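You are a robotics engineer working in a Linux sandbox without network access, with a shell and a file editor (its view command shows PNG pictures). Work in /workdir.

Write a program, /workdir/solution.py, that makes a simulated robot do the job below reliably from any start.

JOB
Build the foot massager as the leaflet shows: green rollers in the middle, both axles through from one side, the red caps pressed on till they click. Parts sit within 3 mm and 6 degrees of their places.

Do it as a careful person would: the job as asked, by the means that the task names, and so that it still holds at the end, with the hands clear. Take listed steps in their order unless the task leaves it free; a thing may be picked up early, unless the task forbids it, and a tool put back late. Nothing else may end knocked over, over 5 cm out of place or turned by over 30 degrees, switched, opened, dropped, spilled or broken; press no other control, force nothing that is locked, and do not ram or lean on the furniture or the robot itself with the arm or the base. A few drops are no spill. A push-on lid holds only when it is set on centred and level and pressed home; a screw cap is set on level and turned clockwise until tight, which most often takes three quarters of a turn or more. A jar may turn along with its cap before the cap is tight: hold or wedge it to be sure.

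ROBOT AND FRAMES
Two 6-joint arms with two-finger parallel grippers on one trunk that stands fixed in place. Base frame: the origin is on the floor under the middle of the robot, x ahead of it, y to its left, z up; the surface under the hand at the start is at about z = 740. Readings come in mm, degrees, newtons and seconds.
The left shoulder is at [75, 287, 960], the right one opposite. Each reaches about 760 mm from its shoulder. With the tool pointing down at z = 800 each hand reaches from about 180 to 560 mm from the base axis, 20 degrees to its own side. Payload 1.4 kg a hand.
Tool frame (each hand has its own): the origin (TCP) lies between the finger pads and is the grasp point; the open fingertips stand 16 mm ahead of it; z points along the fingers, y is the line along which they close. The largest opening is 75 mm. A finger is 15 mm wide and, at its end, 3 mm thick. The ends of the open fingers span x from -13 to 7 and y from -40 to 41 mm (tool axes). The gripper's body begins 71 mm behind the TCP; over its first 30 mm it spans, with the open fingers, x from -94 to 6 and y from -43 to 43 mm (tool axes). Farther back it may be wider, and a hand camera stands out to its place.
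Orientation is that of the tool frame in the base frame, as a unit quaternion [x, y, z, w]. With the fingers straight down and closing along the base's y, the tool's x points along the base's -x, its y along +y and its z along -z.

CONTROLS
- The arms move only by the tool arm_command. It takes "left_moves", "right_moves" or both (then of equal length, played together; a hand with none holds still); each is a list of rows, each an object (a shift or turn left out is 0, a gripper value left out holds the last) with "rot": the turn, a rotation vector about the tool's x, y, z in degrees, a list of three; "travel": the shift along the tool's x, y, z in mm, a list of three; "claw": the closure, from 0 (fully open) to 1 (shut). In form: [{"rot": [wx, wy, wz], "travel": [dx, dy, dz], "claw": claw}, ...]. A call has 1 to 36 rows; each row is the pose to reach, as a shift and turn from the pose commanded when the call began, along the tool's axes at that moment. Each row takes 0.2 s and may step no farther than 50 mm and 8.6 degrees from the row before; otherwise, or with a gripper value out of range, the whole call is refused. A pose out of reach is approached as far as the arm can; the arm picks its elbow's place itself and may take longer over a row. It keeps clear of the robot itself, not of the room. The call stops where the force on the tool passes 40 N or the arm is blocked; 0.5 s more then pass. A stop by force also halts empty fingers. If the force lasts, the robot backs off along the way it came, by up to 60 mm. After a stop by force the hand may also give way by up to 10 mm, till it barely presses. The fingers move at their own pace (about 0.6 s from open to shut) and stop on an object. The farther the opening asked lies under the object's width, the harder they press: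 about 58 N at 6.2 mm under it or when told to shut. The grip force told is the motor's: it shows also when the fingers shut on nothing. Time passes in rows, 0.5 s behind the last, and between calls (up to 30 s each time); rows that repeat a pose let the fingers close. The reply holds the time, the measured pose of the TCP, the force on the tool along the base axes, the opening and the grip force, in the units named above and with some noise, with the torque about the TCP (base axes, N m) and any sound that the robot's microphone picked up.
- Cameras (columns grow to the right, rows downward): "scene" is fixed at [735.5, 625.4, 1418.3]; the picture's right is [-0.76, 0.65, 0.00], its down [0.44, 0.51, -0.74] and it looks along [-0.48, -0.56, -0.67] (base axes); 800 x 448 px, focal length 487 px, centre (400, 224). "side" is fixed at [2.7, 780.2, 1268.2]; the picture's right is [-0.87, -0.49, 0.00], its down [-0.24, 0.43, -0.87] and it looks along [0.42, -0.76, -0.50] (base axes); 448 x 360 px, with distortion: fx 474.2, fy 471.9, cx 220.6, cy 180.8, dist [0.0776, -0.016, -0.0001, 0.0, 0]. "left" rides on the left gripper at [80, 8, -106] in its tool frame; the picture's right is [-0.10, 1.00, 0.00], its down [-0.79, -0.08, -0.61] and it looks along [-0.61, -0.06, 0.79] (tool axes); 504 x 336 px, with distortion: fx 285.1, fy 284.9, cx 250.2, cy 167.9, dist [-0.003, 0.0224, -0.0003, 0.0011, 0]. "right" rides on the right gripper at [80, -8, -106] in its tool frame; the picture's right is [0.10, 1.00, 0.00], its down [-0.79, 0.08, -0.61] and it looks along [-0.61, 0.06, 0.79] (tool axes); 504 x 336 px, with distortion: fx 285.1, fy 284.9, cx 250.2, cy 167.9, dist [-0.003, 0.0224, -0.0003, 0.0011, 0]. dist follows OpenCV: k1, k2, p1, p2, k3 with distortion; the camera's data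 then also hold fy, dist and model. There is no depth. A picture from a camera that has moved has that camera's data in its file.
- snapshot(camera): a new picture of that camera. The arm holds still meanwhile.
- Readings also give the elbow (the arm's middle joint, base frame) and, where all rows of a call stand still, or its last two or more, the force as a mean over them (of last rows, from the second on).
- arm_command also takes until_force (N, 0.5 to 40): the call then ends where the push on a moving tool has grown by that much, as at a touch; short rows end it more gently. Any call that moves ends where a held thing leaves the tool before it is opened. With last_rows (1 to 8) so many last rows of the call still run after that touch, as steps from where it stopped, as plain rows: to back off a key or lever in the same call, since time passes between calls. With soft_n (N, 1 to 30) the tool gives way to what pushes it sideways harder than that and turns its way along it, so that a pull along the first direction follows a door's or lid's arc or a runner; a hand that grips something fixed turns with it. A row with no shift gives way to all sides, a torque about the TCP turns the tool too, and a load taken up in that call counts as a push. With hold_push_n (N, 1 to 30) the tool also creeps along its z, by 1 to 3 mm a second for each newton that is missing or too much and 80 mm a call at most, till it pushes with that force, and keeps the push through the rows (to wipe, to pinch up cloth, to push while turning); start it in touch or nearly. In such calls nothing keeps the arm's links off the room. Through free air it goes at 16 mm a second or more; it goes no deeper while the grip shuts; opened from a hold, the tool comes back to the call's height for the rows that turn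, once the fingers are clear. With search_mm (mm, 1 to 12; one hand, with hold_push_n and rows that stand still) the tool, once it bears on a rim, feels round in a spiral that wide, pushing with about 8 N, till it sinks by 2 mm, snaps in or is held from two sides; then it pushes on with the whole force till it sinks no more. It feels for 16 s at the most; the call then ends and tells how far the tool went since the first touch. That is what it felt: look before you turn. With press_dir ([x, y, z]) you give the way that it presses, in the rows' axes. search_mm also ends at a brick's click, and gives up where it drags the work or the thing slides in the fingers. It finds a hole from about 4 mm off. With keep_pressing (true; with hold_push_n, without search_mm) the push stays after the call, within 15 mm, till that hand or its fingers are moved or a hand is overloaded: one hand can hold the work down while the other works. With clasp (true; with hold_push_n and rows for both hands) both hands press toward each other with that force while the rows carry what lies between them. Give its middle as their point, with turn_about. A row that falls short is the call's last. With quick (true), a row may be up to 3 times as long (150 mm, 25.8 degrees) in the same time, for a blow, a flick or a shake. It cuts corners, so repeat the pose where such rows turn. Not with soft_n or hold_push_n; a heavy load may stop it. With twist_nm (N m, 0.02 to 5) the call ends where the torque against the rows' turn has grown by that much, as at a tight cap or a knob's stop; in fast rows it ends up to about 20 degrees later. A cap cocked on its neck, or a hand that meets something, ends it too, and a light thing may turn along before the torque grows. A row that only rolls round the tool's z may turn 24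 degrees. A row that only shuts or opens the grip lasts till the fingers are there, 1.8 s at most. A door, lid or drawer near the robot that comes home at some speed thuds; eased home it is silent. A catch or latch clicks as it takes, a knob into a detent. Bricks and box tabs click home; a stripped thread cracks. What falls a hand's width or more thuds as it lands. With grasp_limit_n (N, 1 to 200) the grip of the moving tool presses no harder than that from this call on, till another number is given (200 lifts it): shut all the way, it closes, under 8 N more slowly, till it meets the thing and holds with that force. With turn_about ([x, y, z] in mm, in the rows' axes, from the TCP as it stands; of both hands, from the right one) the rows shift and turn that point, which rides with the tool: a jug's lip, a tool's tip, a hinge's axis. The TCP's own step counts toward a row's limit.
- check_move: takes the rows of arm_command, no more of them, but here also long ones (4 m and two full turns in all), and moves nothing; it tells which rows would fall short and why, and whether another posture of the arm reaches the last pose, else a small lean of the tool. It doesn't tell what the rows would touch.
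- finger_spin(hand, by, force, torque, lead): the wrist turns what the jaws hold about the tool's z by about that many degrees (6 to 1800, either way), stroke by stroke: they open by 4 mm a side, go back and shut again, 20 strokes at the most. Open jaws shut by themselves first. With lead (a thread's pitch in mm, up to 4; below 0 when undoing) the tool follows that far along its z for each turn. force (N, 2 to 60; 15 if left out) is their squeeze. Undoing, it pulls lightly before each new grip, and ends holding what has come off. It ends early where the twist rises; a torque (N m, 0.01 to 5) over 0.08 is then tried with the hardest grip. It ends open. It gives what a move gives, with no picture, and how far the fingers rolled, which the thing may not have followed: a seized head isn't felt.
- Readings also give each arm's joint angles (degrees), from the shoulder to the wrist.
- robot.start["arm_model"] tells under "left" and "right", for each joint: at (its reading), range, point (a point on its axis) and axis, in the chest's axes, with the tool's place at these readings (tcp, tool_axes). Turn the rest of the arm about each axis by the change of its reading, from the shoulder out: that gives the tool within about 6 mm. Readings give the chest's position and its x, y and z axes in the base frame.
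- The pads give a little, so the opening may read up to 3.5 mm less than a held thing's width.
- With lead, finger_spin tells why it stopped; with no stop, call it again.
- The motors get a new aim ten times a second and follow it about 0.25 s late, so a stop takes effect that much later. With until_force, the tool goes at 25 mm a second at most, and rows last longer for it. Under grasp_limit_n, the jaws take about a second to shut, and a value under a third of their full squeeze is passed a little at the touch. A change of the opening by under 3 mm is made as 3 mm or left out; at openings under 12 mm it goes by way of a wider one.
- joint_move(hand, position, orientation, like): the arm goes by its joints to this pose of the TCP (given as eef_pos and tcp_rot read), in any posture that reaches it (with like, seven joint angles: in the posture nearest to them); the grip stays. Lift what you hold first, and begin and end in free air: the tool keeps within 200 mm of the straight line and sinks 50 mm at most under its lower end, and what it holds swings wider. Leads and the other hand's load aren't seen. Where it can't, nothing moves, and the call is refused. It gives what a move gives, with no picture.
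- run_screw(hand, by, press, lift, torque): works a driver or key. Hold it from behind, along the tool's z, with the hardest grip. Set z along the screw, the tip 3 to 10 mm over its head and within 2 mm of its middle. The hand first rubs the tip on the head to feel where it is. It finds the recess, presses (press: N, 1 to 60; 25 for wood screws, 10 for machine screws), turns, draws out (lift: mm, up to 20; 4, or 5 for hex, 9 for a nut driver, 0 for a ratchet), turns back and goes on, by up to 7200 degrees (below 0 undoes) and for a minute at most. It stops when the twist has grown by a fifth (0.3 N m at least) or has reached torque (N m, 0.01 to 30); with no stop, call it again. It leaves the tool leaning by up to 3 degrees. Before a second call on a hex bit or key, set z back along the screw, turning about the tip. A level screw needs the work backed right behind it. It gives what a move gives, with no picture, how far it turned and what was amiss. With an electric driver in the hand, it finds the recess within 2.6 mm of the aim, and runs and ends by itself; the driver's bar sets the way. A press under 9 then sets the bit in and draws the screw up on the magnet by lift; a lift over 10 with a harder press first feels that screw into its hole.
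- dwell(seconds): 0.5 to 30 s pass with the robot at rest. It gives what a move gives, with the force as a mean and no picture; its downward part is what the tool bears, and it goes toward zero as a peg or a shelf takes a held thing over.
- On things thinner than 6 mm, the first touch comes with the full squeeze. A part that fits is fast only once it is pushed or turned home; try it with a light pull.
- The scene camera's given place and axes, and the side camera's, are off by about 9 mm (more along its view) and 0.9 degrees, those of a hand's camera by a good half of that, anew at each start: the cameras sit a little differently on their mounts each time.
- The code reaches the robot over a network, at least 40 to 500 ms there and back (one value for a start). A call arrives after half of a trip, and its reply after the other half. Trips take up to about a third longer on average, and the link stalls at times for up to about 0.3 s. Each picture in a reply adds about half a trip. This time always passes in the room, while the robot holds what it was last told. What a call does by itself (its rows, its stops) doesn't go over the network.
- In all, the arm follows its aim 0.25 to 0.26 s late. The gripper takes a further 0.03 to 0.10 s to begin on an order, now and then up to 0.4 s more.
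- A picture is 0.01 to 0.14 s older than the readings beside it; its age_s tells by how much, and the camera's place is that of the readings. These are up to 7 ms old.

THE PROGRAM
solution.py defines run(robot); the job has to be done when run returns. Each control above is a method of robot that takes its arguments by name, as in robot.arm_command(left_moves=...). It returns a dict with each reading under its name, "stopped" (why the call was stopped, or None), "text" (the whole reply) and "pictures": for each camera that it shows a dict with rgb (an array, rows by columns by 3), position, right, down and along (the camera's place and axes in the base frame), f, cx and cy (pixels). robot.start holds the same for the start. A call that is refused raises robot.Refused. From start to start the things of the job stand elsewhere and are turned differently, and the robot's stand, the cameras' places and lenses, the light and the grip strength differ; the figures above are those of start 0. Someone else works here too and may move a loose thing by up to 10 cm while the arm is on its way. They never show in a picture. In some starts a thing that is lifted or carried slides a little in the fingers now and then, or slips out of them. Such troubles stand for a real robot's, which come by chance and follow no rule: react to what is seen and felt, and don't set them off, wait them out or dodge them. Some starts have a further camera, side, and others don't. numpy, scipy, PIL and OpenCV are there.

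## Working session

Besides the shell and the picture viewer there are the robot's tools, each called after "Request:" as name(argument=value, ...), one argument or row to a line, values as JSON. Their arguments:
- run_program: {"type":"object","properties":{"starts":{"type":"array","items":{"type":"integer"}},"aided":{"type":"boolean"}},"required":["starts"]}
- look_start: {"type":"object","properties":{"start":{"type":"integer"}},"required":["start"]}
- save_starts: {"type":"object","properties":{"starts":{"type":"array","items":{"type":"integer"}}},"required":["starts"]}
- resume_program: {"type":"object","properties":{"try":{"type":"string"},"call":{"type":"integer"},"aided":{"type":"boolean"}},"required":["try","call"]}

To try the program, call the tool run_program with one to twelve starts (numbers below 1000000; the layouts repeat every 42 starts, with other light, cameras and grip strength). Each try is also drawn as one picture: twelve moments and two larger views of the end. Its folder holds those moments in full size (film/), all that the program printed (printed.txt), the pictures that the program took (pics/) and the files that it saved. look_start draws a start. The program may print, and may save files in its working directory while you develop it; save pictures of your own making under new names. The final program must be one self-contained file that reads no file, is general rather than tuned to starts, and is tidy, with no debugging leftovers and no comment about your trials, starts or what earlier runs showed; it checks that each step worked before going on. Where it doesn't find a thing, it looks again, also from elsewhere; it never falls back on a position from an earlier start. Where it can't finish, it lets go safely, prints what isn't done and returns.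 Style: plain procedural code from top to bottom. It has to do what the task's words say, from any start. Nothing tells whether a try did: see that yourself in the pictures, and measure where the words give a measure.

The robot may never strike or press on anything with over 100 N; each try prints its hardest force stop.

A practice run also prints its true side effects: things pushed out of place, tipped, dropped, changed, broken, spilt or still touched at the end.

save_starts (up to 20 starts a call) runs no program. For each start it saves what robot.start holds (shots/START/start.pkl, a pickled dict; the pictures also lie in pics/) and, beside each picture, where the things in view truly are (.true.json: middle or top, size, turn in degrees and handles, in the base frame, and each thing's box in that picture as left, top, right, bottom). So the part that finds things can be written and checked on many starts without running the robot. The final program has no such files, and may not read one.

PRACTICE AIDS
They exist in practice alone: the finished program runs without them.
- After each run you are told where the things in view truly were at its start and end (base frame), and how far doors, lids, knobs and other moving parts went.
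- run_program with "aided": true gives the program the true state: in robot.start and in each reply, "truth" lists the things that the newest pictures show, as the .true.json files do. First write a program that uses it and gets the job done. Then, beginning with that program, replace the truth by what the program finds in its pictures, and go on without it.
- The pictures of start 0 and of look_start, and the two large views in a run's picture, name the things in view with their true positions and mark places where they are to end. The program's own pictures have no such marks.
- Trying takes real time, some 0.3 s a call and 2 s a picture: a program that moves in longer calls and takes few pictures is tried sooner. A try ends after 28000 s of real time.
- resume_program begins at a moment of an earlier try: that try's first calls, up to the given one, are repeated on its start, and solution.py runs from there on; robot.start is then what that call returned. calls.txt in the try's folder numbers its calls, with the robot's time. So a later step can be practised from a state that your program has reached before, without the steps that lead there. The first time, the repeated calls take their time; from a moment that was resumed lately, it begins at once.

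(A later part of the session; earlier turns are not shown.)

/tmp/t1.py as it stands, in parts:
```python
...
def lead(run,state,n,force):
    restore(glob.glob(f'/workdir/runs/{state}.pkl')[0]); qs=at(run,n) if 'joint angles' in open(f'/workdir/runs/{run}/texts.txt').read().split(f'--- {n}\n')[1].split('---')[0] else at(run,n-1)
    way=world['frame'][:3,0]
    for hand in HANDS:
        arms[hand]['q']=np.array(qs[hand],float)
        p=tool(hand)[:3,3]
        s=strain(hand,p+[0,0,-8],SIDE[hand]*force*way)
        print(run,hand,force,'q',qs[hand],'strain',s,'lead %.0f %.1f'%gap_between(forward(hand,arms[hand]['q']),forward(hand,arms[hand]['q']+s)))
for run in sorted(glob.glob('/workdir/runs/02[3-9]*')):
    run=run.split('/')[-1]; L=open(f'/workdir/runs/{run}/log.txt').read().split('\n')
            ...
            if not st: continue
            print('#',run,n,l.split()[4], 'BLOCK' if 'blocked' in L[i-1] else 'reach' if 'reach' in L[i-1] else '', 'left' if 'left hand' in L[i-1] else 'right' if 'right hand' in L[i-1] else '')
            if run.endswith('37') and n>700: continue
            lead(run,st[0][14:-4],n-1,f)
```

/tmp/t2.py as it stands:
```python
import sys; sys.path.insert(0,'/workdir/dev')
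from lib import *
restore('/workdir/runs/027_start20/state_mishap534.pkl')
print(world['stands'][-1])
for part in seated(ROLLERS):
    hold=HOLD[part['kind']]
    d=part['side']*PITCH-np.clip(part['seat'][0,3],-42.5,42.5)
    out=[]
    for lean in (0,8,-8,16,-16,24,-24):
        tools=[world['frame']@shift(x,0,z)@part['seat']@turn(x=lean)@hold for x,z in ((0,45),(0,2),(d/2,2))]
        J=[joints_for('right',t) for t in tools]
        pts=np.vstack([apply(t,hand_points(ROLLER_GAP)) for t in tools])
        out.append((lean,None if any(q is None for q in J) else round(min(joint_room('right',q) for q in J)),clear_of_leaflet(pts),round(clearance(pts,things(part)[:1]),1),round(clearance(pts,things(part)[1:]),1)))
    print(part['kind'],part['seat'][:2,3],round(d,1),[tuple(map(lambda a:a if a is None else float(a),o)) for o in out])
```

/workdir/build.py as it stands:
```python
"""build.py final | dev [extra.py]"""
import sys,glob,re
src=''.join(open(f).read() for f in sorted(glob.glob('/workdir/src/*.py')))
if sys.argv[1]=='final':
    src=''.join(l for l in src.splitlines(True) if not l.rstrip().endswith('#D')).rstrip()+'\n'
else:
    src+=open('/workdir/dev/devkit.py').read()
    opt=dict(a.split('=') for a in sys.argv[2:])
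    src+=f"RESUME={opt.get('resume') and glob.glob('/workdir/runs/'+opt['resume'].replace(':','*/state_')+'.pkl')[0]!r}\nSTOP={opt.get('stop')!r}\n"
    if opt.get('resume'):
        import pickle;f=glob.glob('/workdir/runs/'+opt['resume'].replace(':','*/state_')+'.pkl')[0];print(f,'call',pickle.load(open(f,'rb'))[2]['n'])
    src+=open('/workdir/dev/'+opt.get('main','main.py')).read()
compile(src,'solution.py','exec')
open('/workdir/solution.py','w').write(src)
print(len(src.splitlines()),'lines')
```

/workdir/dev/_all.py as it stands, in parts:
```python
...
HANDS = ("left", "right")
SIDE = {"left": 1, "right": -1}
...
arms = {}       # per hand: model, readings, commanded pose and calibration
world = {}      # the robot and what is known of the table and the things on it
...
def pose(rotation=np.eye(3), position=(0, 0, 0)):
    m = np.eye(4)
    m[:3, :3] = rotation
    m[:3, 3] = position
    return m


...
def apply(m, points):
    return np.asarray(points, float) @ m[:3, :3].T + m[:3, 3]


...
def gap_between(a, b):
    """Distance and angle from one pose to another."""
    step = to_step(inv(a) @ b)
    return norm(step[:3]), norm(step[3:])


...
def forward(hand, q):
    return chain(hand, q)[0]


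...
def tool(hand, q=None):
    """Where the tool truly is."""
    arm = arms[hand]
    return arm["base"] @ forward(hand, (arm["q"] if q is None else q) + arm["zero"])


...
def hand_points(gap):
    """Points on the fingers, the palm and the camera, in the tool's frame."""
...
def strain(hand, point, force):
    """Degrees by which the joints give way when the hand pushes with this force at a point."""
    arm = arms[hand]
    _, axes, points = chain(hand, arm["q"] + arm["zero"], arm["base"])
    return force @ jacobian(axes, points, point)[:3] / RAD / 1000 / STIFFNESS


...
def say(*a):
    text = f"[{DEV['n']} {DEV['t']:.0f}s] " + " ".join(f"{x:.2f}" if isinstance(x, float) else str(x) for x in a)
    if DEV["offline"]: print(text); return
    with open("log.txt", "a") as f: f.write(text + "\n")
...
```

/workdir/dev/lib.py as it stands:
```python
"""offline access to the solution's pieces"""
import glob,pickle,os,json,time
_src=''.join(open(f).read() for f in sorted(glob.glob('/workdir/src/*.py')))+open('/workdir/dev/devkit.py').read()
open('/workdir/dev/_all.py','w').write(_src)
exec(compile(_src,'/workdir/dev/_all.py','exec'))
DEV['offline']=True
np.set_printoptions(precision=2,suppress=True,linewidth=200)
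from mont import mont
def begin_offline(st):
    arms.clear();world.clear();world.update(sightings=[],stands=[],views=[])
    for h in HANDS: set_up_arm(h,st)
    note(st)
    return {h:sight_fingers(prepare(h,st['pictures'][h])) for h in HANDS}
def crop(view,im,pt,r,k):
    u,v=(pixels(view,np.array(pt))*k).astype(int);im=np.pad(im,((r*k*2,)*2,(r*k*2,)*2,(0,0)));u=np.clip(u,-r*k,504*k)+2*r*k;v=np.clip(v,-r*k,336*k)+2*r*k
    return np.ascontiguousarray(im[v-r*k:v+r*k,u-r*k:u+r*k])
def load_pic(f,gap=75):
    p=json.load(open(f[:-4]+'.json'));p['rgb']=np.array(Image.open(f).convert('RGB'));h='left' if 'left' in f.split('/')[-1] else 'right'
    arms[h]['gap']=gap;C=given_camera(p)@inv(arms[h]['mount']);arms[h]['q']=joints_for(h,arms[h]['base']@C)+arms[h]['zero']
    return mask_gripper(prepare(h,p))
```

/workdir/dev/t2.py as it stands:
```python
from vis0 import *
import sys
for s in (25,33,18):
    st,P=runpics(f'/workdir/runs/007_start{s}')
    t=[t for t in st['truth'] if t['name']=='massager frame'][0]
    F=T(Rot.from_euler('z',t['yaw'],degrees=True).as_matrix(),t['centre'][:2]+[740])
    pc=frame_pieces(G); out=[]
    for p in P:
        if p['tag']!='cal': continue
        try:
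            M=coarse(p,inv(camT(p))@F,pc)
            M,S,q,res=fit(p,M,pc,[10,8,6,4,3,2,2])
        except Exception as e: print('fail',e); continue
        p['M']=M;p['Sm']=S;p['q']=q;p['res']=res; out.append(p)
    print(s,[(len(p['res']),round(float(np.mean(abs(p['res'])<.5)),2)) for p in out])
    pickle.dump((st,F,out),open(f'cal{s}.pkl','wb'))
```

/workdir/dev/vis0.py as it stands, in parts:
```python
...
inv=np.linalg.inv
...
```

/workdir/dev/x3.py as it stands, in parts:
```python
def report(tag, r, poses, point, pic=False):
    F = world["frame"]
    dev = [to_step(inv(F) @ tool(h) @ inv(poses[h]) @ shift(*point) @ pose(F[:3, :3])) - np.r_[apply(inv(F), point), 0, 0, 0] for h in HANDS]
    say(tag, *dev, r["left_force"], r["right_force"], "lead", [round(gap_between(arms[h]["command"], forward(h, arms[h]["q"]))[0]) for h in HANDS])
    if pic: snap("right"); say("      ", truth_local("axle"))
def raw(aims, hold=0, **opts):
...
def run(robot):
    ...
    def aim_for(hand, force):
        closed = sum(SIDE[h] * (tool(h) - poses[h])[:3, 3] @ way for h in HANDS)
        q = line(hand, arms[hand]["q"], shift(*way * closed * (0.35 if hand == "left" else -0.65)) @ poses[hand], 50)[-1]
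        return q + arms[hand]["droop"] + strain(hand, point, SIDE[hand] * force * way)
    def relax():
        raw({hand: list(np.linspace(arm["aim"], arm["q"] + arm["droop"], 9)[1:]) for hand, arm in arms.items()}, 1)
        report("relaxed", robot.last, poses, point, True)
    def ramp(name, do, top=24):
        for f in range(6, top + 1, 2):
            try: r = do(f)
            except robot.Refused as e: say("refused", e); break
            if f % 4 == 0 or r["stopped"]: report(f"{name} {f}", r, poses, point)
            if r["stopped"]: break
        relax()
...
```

```bash
cd /workdir && cat runs/034*/log.txt | grep -v -e relaxed | cut -c1-190
```

```text
[629 984s] before [ 0.  0.  0. -0. -0. -0.] [-0.  0.  0.  0. -0.  0.] [-1.4, 0.7, 0.7] [-1.8, -1.9, 0.3] lead [5, 3]
[633 987s] single 8 [ 6.8 -2.3  1.5  0.  -0.2 -0.8] [-4.7  1.6  4.   0.4  0.  -0.1] [0.5, 5.4, -0.1] [-5.4, -9.3, -1.9] lead [23, 55]
[637 990s] single 12 [ 8.2 -2.6  1.6  0.1 -0.3 -0.9] [-5.5  2.3  4.3  0.4 -0.6 -0.6] [2.4, 8.5, 0.6] [-5.7, -11.7, -1.2] lead [37, 82]
[641 994s] TEXT ['stopped in row 1 (right hand): the arm was blocked; the commanded pose is now the measured one']
[641 994s] single 16 [ 6.9 -2.4 -1.   0.3  0.4 -1. ] [ 1.4  0.4  1.2 -0.2 -3.2 -0.9] [0.3, 1.2, 1.9] [-0.3, 0.9, -1.1] lead [53, 3]
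[643 996s]        frame [344.0, 91.0, 767.0] -110.0 stee[ -2.  -32.6  35. ] stee[-27.2  33.7  35. ] axle[90.2 32.8 37. ]87
[645 999s] until 8 [-30.4   2.6 -13.    0.2   4.3   0.8] [-9.4  3.2 10.4  1.6  3.6  0.9] [-4.5, 0.9, 0.3] [1.2, -0.8, -2.0] lead [50, 32]
[647 1002s] until 12 [-27.6   3.5 -11.7  -0.1   4.    1.1] [-17.3   6.   16.8   2.3   5.4   1.2] [3.4, 3.1, -0.5] [-1.5, -6.1, -2.6] lead [64, 52]
[649 1005s] until 16 [-18.8   2.8 -10.8   0.    3.5   0.8] [-32.3   9.9  26.6   2.8   5.6   0.3] [4.5, 6.3, 2.3] [-3.5, -11.3, 1.7] lead [77, 74]
[650 1007s] TEXT ['stopped in row 1 (right hand): the arm was blocked; the commanded pose is now the measured one']
[650 1007s] until 18 [-19.8   2.6 -11.9   0.1   3.8   0.8] [-22.1   7.3  21.1   2.4   2.5  -0.4] [0.0, 1.9, 1.1] [-0.2, -1.4, -0.2] lead [2, 3]
[652 1009s]        frame [353.0, 112.0, 767.0] -109.0 stee[ -4.4 -33.2  35. ] stee[-4.1 33.5 35. ] axle[89.1 39.1 58. ]92
[654 1011s] twist 8 [-12.9   2.   -9.8   0.1   3.4   0.3] [-27.9   7.4  19.7   2.3   4.3   0.4] [1.9, 13.6, 2.4] [-2.8, -8.0, 0.5] lead [45, 30]
[656 1013s] twist 12 [-11.6   1.6  -9.8   0.1   3.3   0.2] [-28.2   8.4  20.4   2.4   4.2   0.1] [5.0, 16.7, 2.4] [-5.2, -12.7, 0.5] lead [58, 58]
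[658 1014s] twist 16 [-10.2   0.9  -9.1   0.3   3.2   0. ] [-28.8  10.1  21.    2.7   4.   -0.1] [8.3, 19.2, 3.5] [-5.0, -15.1, 0.8] lead [71, 85]
[660 1016s] TEXT ['stopped in row 1 (right hand): the arm was blocked; the commanded pose is now the measured one']
[660 1016s] twist 20 [-15.    1.8 -15.6   0.7   5.1  -0.1] [-16.3   7.8  15.5   1.9   0.5  -1. ] [1.0, 2.0, 0.8] [-0.8, -3.6, 2.1] lead [1, 3]
[662 1019s]        frame [352.0, 107.0, 767.0] -110.0 stee[ -4.2 -32.4  35. ] stee[-3.8 33.7 35. ] axle[89.4 41.  52. ]
[664 1021s] down4 8 [ -9.1   0.6 -10.    0.6   3.7  -0.3] [-23.2   7.9  14.4   2.3   3.   -0.2] [3.3, 9.9, 2.3] [-4.7, -8.7, 6.1] lead [41, 19]
[666 1022s] down4 12 [-8.4  0.5 -9.8  0.6  3.6 -0.4] [-24.3   8.5  15.4   2.4   3.1  -0.1] [5.4, 13.7, 1.9] [-4.2, -12.8, 3.9] lead [55, 44]
[668 1024s] down4 16 [-6.9 -0.6 -9.3  0.6  3.4 -0.6] [-24.8   9.1  16.4   2.6   3.1  -0.2] [4.4, 17.4, 2.4] [-5.9, -15.8, 2.5] lead [68, 71]
[670 1026s] down4 20 [-5.2 -1.  -8.7  0.5  3.3 -0.7] [-25.3  10.2  16.8   2.4   2.5  -0.5] [4.9, 21.3, 3.7] [-9.6, -17.9, 1.1] lead [80, 98]
[671 1027s] TEXT ['stopped in row 1 (right hand): the arm was blocked; the commanded pose is now the measured one']
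[671 1027s] down4 22 [-12.2   0.3 -16.9   0.8   5.4  -0.8] [-19.8   8.5  14.4   1.9   1.1  -0.9] [0.1, 0.7, -0.2] [-0.4, -1.3, 1.8] lead [1, 3]
[673 1029s]        frame [352.0, 105.0, 767.0] -110.0 stee[ -3.8 -33.3  35. ] stee[-3.4 32.8 35. ] axle[87.8 39.4 49. ]
[675 1031s] side+ 8 [ -7.8   0.3 -12.3   0.6   4.1  -0.6] [-22.6  11.4  15.2   2.7   2.3  -0.6] [5.0, 8.6, 2.4] [-3.9, -5.8, 2.4] lead [40, 44]
[677 1033s] TEXT ['stopped in row 1 (right hand): the arm was blocked; the commanded pose is now the measured one']
[677 1033s] side+ 12 [-10.9   0.5 -15.9   0.8   5.   -0.7] [-19.5  10.6  14.1   2.5   1.5  -0.8] [-0.4, 1.0, -0.2] [-0.5, -1.2, -0.3] lead [2, 3]
[679 1036s]        frame [352.0, 104.0, 767.0] -110.0 stee[ -4.8 -33.7  35. ] stee[-4.4 32.5 35. ] axle[87.5 40.4 48. ]
[681 1038s] side- 8 [ -8.1   0.2 -12.4   0.7   4.2  -0.7] [-23.    9.6  14.9   2.3   2.5  -0.5] [3.4, 9.9, 2.7] [-2.7, -8.6, 2.6] lead [40, 36]
[683 1039s] side- 12 [ -7.7  -0.1 -12.1   0.6   4.1  -0.7] [-23.8  10.3  15.8   2.5   2.6  -0.5] [4.9, 12.4, 3.3] [-2.3, -11.7, 2.7] lead [54, 60]
[685 1041s] side- 16 [ -6.9  -0.4 -11.4   0.7   3.9  -0.8] [-24.6  10.9  16.7   2.7   2.7  -0.6] [8.5, 15.2, 2.7] [-3.0, -14.2, -0.1] lead [68, 85]
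[686 1042s] TEXT ['stopped in row 1 (right hand): the arm was blocked; the commanded pose is now the measured one']
[686 1042s] side- 18 [-11.    0.3 -16.2   1.    5.2  -0.8] [-19.4  10.8  13.7   2.6   1.4  -1.1] [-1.5, 1.3, 0.5] [0.2, -0.5, -1.2] lead [2, 3]
[688 1044s]        frame [352.0, 104.0, 767.0] -110.0 stee[ -4.8 -33.7  35. ] stee[-4.4 32.5 35. ] axle[88.4 40.7 48. ]
[690 1046s] hold1 8 [ -8.3   0.6 -13.    0.8   4.3  -0.6] [-23.   10.6  14.2   2.7   2.6  -0.6] [3.7, 8.7, 3.9] [-4.6, -9.0, 2.4] lead [40, 37]
[692 1048s] hold1 12 [ -7.6   0.  -12.5   0.8   4.1  -0.7] [-23.7  11.2  15.1   2.8   2.7  -0.7] [3.7, 13.4, 3.3] [-5.1, -11.0, 2.6] lead [54, 64]
[694 1050s] hold1 16 [ -6.9  -0.4 -11.9   0.7   4.   -0.7] [-24.4  12.2  16.    2.9   2.5  -0.8] [4.9, 16.6, 2.6] [-4.1, -12.9, 1.2] lead [68, 90]
[696 1052s] TEXT ['stopped in row 1 (right hand): the arm was blocked; the commanded pose is now the measured one']
[696 1052s] hold1 20 [-11.1  -0.1 -17.4   1.    5.6  -1. ] [-16.1  11.1  12.5   2.6   0.1  -1.2] [-0.1, 1.4, 0.1] [-0.5, -0.5, -0.5] lead [1, 3]
[698 1054s]        frame [351.0, 103.0, 767.0] -110.0 stee[ -4.8 -33.7  35. ] stee[-4.4 32.5 35. ] axle[88.7 42.9 48. ]89
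```

```bash
cd /workdir && python3 - <<'EOF'
s=open('/tmp/t1.py').read()
a=s.index('    for hand in HANDS:\n        arms[hand]');b=s.index('for run in sorted')
s=s[:a]+'''    act={};gh={}
    for hand in HANDS:
        arms[hand]['q']=np.array(qs[hand],float)
        p=tool(hand)[:3,3]
        s=strain(hand,p+[0,0,-8],SIDE[hand]*force*way)
        act[hand]=forward(hand,qs[hand]);gh[hand]=forward(hand,qs[hand]+s)
    P=np.vstack([hand_points(21),list(itertools.product(np.linspace(-94,7,8),np.linspace(-50,50,7),np.linspace(-63,-130,5)))])
    d=lambda a,b:cKDTree(apply(a,P)).query(apply(b,P))[0].min()
    F=pose(world['frame'][:3,:3],act['right'][:3,3])
    print('   ',force,'gR-aL %.0f gL-aR %.0f g-g %.0f'%(d(gh['right'],act['left']),d(gh['left'],act['right']),d(gh['left'],gh['right'])),'gR',apply(inv(F),gh['right'][:3,3]).round(),'gL',apply(inv(F),gh['left'][:3,3]).round(),'aL',apply(inv(F),act['left'][:3,3]).round(),'base gR',gh['right'][:3,3].round(),'gL',gh['left'][:3,3].round())
'''+s[b:]
s=s.replace("else '')\n","else '',end='')\n")
open('/tmp/t2.py','w').write(s)
EOF
python3 /tmp/t2.py | cut -c1-230
```

```text
# 023_start0 522 False BLOCK left    34 gR-aL 2 gL-aR 1 g-g 2 gR [-132.   21.  121.] gL [-33. -10.  54.] aL [-153.    8.    1.] base gR [399.  25. 911.] gL [343. -62. 844.]
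# 024_start0 500 True      22 gR-aL 24 gL-aR 31 g-g 2 gR [-90.  21.  72.] gL [-82.  -0.  34.] aL [-161.    7.    2.] base gR [387. -17. 860.] gL [365. -19. 822.]
# 025_start0 552 True      18 gR-aL 34 gL-aR 55 g-g 2 gR [-82.  22.  66.] gL [-107.    9.   24.] aL [-162.    7.   -2.] base gR [322.  -9. 858.] gL [316.  18. 816.]
# 027_start20 475 True      24 gR-aL 3 gL-aR 18 g-g 1 gR [-106.  -23.   43.] gL [-66.   2.  22.] aL [-161.   -3.  -26.] base gR [424.  94. 846.] gL [456.  59. 824.]
# 027_start20 525 True      26 gR-aL 6 gL-aR 22 g-g 1 gR [-99. -13.  50.] gL [-67.  16.  31.] aL [-164.   -2.  -29.] base gR [370.  72. 855.] gL [405.  46. 836.]
# 029_start1 496 True      20 gR-aL 56 gL-aR 38 g-g 1 gR [-74.  18.  53.] gL [-94. -18.  18.] aL [-180.   -6.   -7.] base gR [413. -92. 843.] gL [386. -61. 807.]
# 029_start1 549 True      20 gR-aL 54 gL-aR 54 g-g 4 gR [-81.  26.  62.] gL [-110.  -12.   20.] aL [-183.   -7.   -5.] base gR [361. -68. 849.] gL [336. -27. 808.]
# 029_start14 529 False BLOCK left    24 gR-aL 23 gL-aR 5 g-g 1 gR [-98.   0.  63.] gL [-44. -34.  16.] aL [-173.   -4.  -11.] base gR [499. -62. 852.] gL [ 448. -100.  806.]
# 029_start14 580 False reach left    22 gR-aL 31 gL-aR 9 g-g 1 gR [-91.   2.  56.] gL [-56. -30.  15.] aL [-174.   -4.  -10.] base gR [497. -70. 845.] gL [455. -92. 804.]
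# 029_start14 628 False BLOCK left    24 gR-aL 27 gL-aR 3 g-g 0 gR [-93.   3.  58.] gL [-47. -27.  11.] aL [-176.    3.  -20.] base gR [481. -88. 856.] gL [ 437. -121.  809.]
# 029_start14 684 False reach left    22 gR-aL 36 gL-aR 9 g-g 0 gR [-87.   5.  53.] gL [-57. -24.  15.] aL [-174.    3.  -13.] base gR [480. -92. 845.] gL [ 443. -110.  807.]
# 029_start2 598 True      20 gR-aL 36 gL-aR 39 g-g 2 gR [-81.  20.  60.] gL [-97.  -5.  20.] aL [-170.    0.   -6.] base gR [385. -33. 847.] gL [366. -11. 807.]
# 029_start2 638 True      22 gR-aL 26 gL-aR 33 g-g 1 gR [-89.  21.  67.] gL [-89.  -4.  24.] aL [-170.    2.   -5.] base gR [388. -27. 854.] gL [363. -20. 811.]
# 029_start2 696 True      22 gR-aL 23 gL-aR 48 g-g 2 gR [-95.  27.  78.] gL [-102.    4.   25.] aL [-172.    1.   -6.] base gR [331.  -7. 866.] gL [311.   6. 813.]
# 029_start30 554 True      20 gR-aL 25 gL-aR 5 g-g 1 gR [-86.  11.  62.] gL [-60. -20.  12.] aL [-166.    1.   -3.] base gR [482. -77. 849.] gL [442. -85. 799.]
# 029_start30 628 True      24 gR-aL 4 gL-aR 5 g-g 2 gR [-107.   20.   88.] gL [-60. -18.  16.] aL [-166.    2.   -3.] base gR [439. -32. 874.] gL [384. -56. 802.]
# 029_start37 634 False BLOCK right    16 gR-aL 33 gL-aR 53 g-g 3 gR [-75.   6.  73.] gL [-112.   -4.  -18.] aL [-167.    7.  -26.] base gR [369.  81. 878.] gL [372. 120. 787.]
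# 029_start37 674 False BLOCK right    12 gR-aL 70 gL-aR 74 g-g 44 gR [-60.   7.  52.] gL [-143.    2.  -15.] aL [-184.   10.  -20.] base gR [357.  53. 850.] gL [382. 133. 783.]
# 029_start37 711 False BLOCK right# 029_start37 748 False BLOCK right# 029_start37 789 False BLOCK right# 029_start37 822 False BLOCK right# 029_start37 861 False BLOCK right# 029_start37 902 False BLOCK right# 029_start7 572 Tru
# 029_start7 623 True      20 gR-aL 35 gL-aR 42 g-g 2 gR [-90.  13.  72.] gL [-104.   -9.    9.] aL [-177.    4.   -5.] base gR [406.  36. 859.] gL [390.  57. 797.]
```

```bash
cd /workdir && python3 - <<'EOF'
s=open('dev/x3.py').read()
a=s.index('    def ramp(name')
s=s[:a]+'''    def slanted(f, a, b):
        return raw({h: [aim_for(h, f) + strain(h, point, np.array([0, 0, -f * (a if h == "right" else b)]))] for h in HANDS}, 1)
    for f in range(6, 37, 2):
        r = slanted(f, 0.3, 0.15)
        report(f"slant {f}", r, poses, point, f % 4 == 0)
        if r["stopped"]: break
    relax()
'''
open('dev/x3.py','w').write(s)
EOF
python3 build.py dev resume=030_start37:presq main=x3.py
```

```text
/workdir/runs/030_start37/state_presq.pkl call 629
2114 lines
```

Request:
resume_program(
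  try="030_start37",
  call=629,
  aided=true,
)

```text
start 37: the program ran to its end; ended at 993 s after 11 calls; force stops 0; side effects: fr axle1 is still touched; fr cap0 is still touched; fr frame is still touched; picture: runs/035_start37/film.png
truly, at the start (base frame, mm): massager frame middle [524.0, 300.0, 767.0], turned -82.0 degrees; ribbed roller middle [476.0, -70.0, 772.0], turned 65.0 degrees; studded roller middle [476.0, -210.0, 772.0], turned -96.0 degrees; ribbed roller middle [401.0, -140.0, 772.0], turned -145.0 degrees; ribbed roller middle [401.0, -210.0, 772.0], turned -158.0 degrees; studded roller middle [401.0, -70.0, 772.0], turned -12.0 degrees; ribbed roller middle [476.0, -140.0, 772.0], turned -96.0 degrees; steel axle middle [304.0, 371.0, 760.0], turned 0.0 degrees; steel axle middle [358.0, 371.0, 760.0], turned 0.0 degrees; axle cap middle [341.0, -111.0, 761.0], turned 90.0 degrees; axle cap middle [341.0, -171.0, 761.0], turned 90.0 degrees; leaflet middle [744.0, 168.0, 873.0], turned -96.0 degrees
truly, at the end (base frame, mm): massager frame middle [345.0, 93.0, 767.0], turned -110.0 degrees; ribbed roller middle [388.0, 116.0, 774.0], turned -20.0 degrees; studded roller middle [313.0, 102.0, 774.0], turned -20.0 degrees; ribbed roller middle [361.0, 43.0, 774.0], turned -20.0 degrees; ribbed roller middle [299.0, 65.0, 774.0], turned -20.0 degrees; studded roller middle [375.0, 79.0, 774.0], turned -20.0 degrees; ribbed roller middle [326.0, 138.0, 774.0], turned -20.0 degrees; steel axle middle [315.0, 107.0, 775.0], turned -20.0 degrees; steel axle middle [377.0, 84.0, 775.0], turned -20.0 degrees; axle cap middle [345.0, -1.0, 776.0], turned -165.0 degrees; axle cap middle [341.0, -171.0, 761.0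], turned 90.0 degrees; leaflet middle [744.0, 168.0, 873.0], turned -96.0 degrees
```

```bash
cd /workdir && cat runs/035*/log.txt | cut -c1-190
```

```text
[629 984s] before [ 0.  0.  0. -0. -0. -0.] [-0.  0.  0.  0. -0.  0.] [-1.4, 0.7, 0.7] [-1.8, -1.9, 0.3] lead [5, 3]
[630 985s] slant 6 [ 3.4 -1.8  1.4 -0.  -0.3 -0.4] [-5.6  1.1  3.8  0.4  0.9  0.3] [1.2, 3.8, 0.4] [-2.0, -4.7, -2.3] lead [15, 27]
[631 986s] slant 8 [ 4.3 -1.9  0.8 -0.1 -0.2 -0.5] [-7.2  1.7  3.1  0.2  0.4  0.1] [3.5, 5.4, 1.6] [-3.8, -7.7, -2.1] lead [24, 41]
[632 986s]        frame [345.0, 93.0, 767.0] -110.0 stee[ -2.9 -33.   35. ] stee[-2.5 33.1 36. ] axle[88.  33.1 37. ]89
[633 987s] slant 10 [ 4.8 -1.2  0.5  0.  -0.  -0.4] [-7.7  1.9  2.9  0.5 -0.1 -0.3] [4.6, 8.9, 3.7] [-5.0, -9.7, -0.5] lead [30, 52]
[634 988s] slant 12 [ 5.3 -2.7  0.2 -0.1  0.1 -0.6] [-8.1  2.2  2.9  0.6 -0.4 -0.3] [1.0, 10.5, 3.1] [-4.4, -9.1, 0.1] lead [37, 63]
[635 988s]        frame [345.0, 93.0, 767.0] -110.0 stee[ -2.9 -33.   35. ] stee[-2.5 33.1 36. ] axle[88.  33.1 36. ]88
[636 989s] slant 14 [ 5.6 -2.6  0.2 -0.1  0.  -0.6] [-8.8  2.5  2.8  0.5 -0.7 -0.3] [3.2, 11.0, 3.4] [-4.4, -10.9, 1.5] lead [43, 74]
[637 990s] TEXT ['stopped in row 2 (right hand): the arm was blocked; the commanded pose is now the measured one']
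[637 990s] slant 16 [ 3.1 -1.9 -2.7  0.   0.9 -0.6] [-5.3  0.9  0.9 -0.1 -1.9 -0.6] [0.1, 1.3, 1.2] [-0.2, -0.8, 0.1] lead [2, 3]
[638 990s]        frame [345.0, 93.0, 767.0] -110.0 stee[ -2.9 -33.   35. ] stee[-2.5 33.1 35. ] axle[89.3 32.5 36. ]87
[639 993s] relaxed [ 3.3 -1.8 -2.3  0.   0.8 -0.6] [-5.5  0.6  0.9 -0.2 -1.8 -0.6] [-0.6, 1.7, 0.3] [0.0, 0.3, -0.5] lead [2, 3]
[640 993s]        frame [345.0, 93.0, 767.0] -110.0 stee[ -2.9 -33.   35. ] stee[-2.5 33.1 35. ] axle[88.3 32.1 36. ]87
```

```bash
cd /workdir && python3 - <<'EOF'
s=open('dev/x3.py').read()
a=s.index('    def slanted(')
s=s[:a]+'''    F = world["frame"][:3, :3]
    def slanted(f, a, b):
        return raw({h: [aim_for(h, f) + (strain(h, point, F @ np.array([0, b * f, -f * a])) if h == "right" else 0)] for h in HANDS}, 2)
    for a, b in ((0, 0), (0.6, 0), (1.0, 0), (0.3, -0.25), (0.3, 0.25)):
        last = []
        for f in [4, 7] + list(range(9, 37)):
            r = slanted(f, a, b)
            if r["stopped"]: break
            arm = arms["right"]; now = forward("right", arm["q"])
            last = last[-1:] + [(f, "lag", F.T @ (arm["command"] - now)[:3, 3], np.array(gap_between(arm["command"], now)), "F", -F.T @ r["right_force"], round(norm(r["right_force"]), 1), "dq", arm["aim"] - arm["q"], "left", round(norm(r["left_force"]), 1))]
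        for l in last: say(a, b, *l)
        relax()
'''
open('dev/x3.py','w').write(s)
EOF
python3 build.py dev resume=030_start37:presq main=x3.py
```

```text
/workdir/runs/030_start37/state_presq.pkl call 629
2119 lines
```

Request:
resume_program(
  try="030_start37",
  call=629,
  aided=true,
)

```text
start 37: the program ran to its end; ended at 1111 s after 106 calls; force stops 1, the hardest at 40 N; side effects: fr axle1 is still touched; fr cap0 is still touched; picture: runs/036_start37/film.png
truly, at the start (base frame, mm): massager frame middle [524.0, 300.0, 767.0], turned -82.0 degrees; ribbed roller middle [476.0, -70.0, 772.0], turned 65.0 degrees; studded roller middle [476.0, -210.0, 772.0], turned -96.0 degrees; ribbed roller middle [401.0, -140.0, 772.0], turned -145.0 degrees; ribbed roller middle [401.0, -210.0, 772.0], turned -158.0 degrees; studded roller middle [401.0, -70.0, 772.0], turned -12.0 degrees; ribbed roller middle [476.0, -140.0, 772.0], turned -96.0 degrees; steel axle middle [304.0, 371.0, 760.0], turned 0.0 degrees; steel axle middle [358.0, 371.0, 760.0], turned 0.0 degrees; axle cap middle [341.0, -111.0, 761.0], turned 90.0 degrees; axle cap middle [341.0, -171.0, 761.0], turned 90.0 degrees; leaflet middle [744.0, 168.0, 873.0], turned -96.0 degrees
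truly, at the end (base frame, mm): massager frame middle [345.0, 93.0, 767.0], turned -110.0 degrees; ribbed roller middle [389.0, 117.0, 774.0], turned -20.0 degrees; studded roller middle [312.0, 101.0, 774.0], turned -20.0 degrees; ribbed roller middle [361.0, 43.0, 774.0], turned -20.0 degrees; ribbed roller middle [299.0, 64.0, 774.0], turned -20.0 degrees; studded roller middle [375.0, 80.0, 774.0], turned -20.0 degrees; ribbed roller middle [326.0, 138.0, 774.0], turned -20.0 degrees; steel axle middle [314.0, 106.0, 775.0], turned -20.0 degrees; steel axle middle [377.0, 84.0, 775.0], turned -20.0 degrees; axle cap middle [345.0, -2.0, 775.0], turned 149.0 degrees; axle cap middle [341.0, -171.0, 761.0], turned 90.0 degrees; leaflet middle [744.0, 168.0, 873.0], turned -96.0 degrees
```

```bash
cd /workdir && cat runs/036*/log.txt | grep -v relaxed | cut -c1-190
```

```text
[629 984s] before [ 0.  0.  0. -0. -0. -0.] [-0.  0.  0.  0. -0.  0.] [-1.4, 0.7, 0.7] [-1.8, -1.9, 0.3] lead [5, 3]
[637 994s] TEXT ['stopped in row 3 (right hand): the arm was blocked; the commanded pose is now the measured one']
[637 994s] 0 0 12 lag [-60.5   4.6  52.3] [80.1 15.2] F [-12.8   1.6   2.5] 13.10 dq [  1.4  -1.2  -3.2 -10.2  -3.3   0.2] left 10.70
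[637 994s] 0 0 13 lag [-64.8   4.5  57.1] [86.5 16.5] F [-12.5   1.    2.1] 12.70 dq [  1.5  -1.3  -3.5 -11.   -3.7   0.1] left 10.70
[639 996s]        frame [345.0, 93.0, 767.0] -110.0 stee[ -2.  -32.6  35. ] stee[-2.5 33.1 35. ] axle[92.4 32.6 36. ]86
[655 1015s] TEXT ['heard: snap']
[667 1029s] TEXT ['heard: pop']
[668 1030s] TEXT ['stopped in row 2 (left hand): the arm was blocked (hand on something outside); the commanded pose is now the measured one']
[668 1030s] 0.60 0 33 lag [-105.   -12.3   75.5] [129.9  26.4] F [-33.2   1.3 -12.3] 35.50 dq [  3.7   1.7  -5.6 -20.4  -7.4   0.3] left 30.90
[668 1030s] 0.60 0 34 lag [-107.6  -13.3   78.4] [133.8  27.5] F [-34.8   1.7 -14.1] 37.60 dq [  3.8   1.7  -5.6 -21.3  -7.8   0.2] left 30.70
[670 1032s]        frame [345.0, 93.0, 767.0] -110.0 stee[ -2.  -32.6  35. ] stee[-3.4 32.8 35. ] axle[89.3 32.5 36. ]87
[691 1058s] TEXT ['heard: snap']
[693 1060s] TEXT ['heard: pop', 'stopped in row 2 (right hand): the force on the tool passed its limit at 40 N (the readings are from after the stop); the commanded pose is now the measured 
[693 1060s] 1.00 0 27 lag [-58.8 -15.3  14.4] [62.4 13.7] F [-26.9  -0.4 -24.4] 36.30 dq [  3.1   3.9  -2.3 -13.1  -4.7  -0.4] left 26.00
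[693 1060s] 1.00 0 28 lag [-61.3 -16.3  15. ] [65.1 14.2] F [-28.3   0.7 -23.6] 36.90 dq [  3.3   4.1  -2.5 -13.5  -4.8  -0.4] left 26.80
[695 1062s]        frame [345.0, 93.0, 767.0] -110.0 stee[ -2.  -32.6  35. ] stee[-2.5 33.1 35. ] axle[89.3 32.5 35. ]
[713 1084s] TEXT ['heard: snap']
[721 1094s] TEXT ['heard: pop', 'stopped in row 3 (right hand): the arm was blocked (hand on something outside); the commanded pose is now the measured one']
[721 1094s] 0.30 -0.25 30 lag [-109.2  -37.9   94.4] [149.2  29.7] F [-30.4  -3.2  -5.3] 31.00 dq [  4.9  -0.5  -6.1 -18.7 -12.2   1.1] left 29.30
[721 1094s] 0.30 -0.25 31 lag [-112.   -39.8   98. ] [154.   30.7] F [-31.1  -4.4  -6.3] 32.00 dq [  5.1  -0.5  -6.3 -19.4 -12.6   1.1] left 32.10
[723 1096s]        frame [345.0, 93.0, 767.0] -110.0 stee[ -1.6 -33.6  35. ] stee[-2.5 33.1 35. ] axle[88.7 31.2 35. ]89
[733 1109s] TEXT ['stopped in row 3 (right hand): the arm was blocked; the commanded pose is now the measured one']
[733 1109s] 0.30 0.25 14 lag [-61.3  18.3  53.7] [83.5 15.9] F [-13.    2.8  -1.5] 13.40 dq [  0.8  -0.9  -3.6 -11.1  -1.1  -0.6] left 12.90
[733 1109s] 0.30 0.25 15 lag [-65.1  19.4  58. ] [89.3 16.9] F [-13.6   2.1  -2. ] 13.90 dq [  0.8  -0.9  -3.9 -11.8  -1.2  -0.6] left 14.00
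[735 1111s]        frame [345.0, 93.0, 767.0] -110.0 stee[ -1.6 -33.6  35. ] stee[-2.5 33.1 35. ] axle[89.3 32.5 35. ]91
```

```bash
cd /workdir && ls runs/023_start0 | grep -v '^[od][0-9]' | tr '\n' ' '; ls runs/023_start0/pics | grep png | tr '\n' ' '; grep -e squeeze runs/023_start0/log.txt | cut -c1-30 | tr '\n' ';'; ls runs/035*/pics | tr '\n' ' '; grep -e snap runs/036*/log.txt; awk '/^--- (654|655|712|713|690|691)$/{print; p=1} /^--- /&&!/^--- (654|655|712|713|690|691)$/{p=0} p&&/_force: \[/' runs/036*/texts.txt
```

```text
calls.txt film film.png log.txt pics printed.txt solution.py state_failed.pkl texts.txt 507_right.png 509_right.png 523_right.png 526_left.png 528_left.png 530_left.png 542_right.png 544_right.png 546_right.png 548_right.png 550_right.png 552_right.png 554_right.png 556_right.png 558_right.png 560_right.png 562_right.png 564_right.png 566_right.png 568_right.png 570_right.png 573_right.png 575_right.png 577_right.png 579_right.png 581_right.png [492 776s] squeeze 4 True [ 1.;[494 778s] squeeze 6 True [ 3.;[496 779s] squeeze 8 True [ 4.;[498 780s] squeeze 10 True [ 4;[500 782s] squeeze 12 True [ 5;[502 783s] squeeze 14 True [ 5;[504 784s] squeeze 16 True [ 6;[506 785s] squeeze 18 True [ 6;[508 787s] squeeze 20 True [ 7;[510 788s] squeeze 22 True [ 7;[512 789s] squeeze 24 True [ 7;[514 790s] squeeze 26 True [ 8;[516 792s] squeeze 28 True [ 9;[518 793s] squeeze 30 True [ 9;[520 794s] squeeze 32 True [10;[522 796s] squeeze 34 False [ ;689_right.json 689_right.png 692_right.json 692_right.png 695_right.json 695_right.png 697_right.json 697_right.png [655 1015s] TEXT ['heard: snap']
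[691 1058s] TEXT ['heard: snap']
[713 1084s] TEXT ['heard: snap']
--- 654
left_force: [7.6, 17.7, 4.1]
right_force: [-7.3, -17.6, 7.3]
--- 655
left_force: [7.2, 19.3, 3.2]
right_force: [-6.5, -18.4, 6.0]
--- 690
left_force: [10.9, 22.1, 1.9]
right_force: [-8.8, -24.1, 23.0]
--- 691
left_force: [8.7, 24.5, 1.2]
right_force: [-9.0, -25.3, 24.4]
--- 712
left_force: [9.5, 19.6, 2.6]
right_force: [-4.6, -22.5, 7.5]
--- 713
left_force: [6.7, 19.9, 2.2]
right_force: [-2.9, -22.2, 5.4]
```

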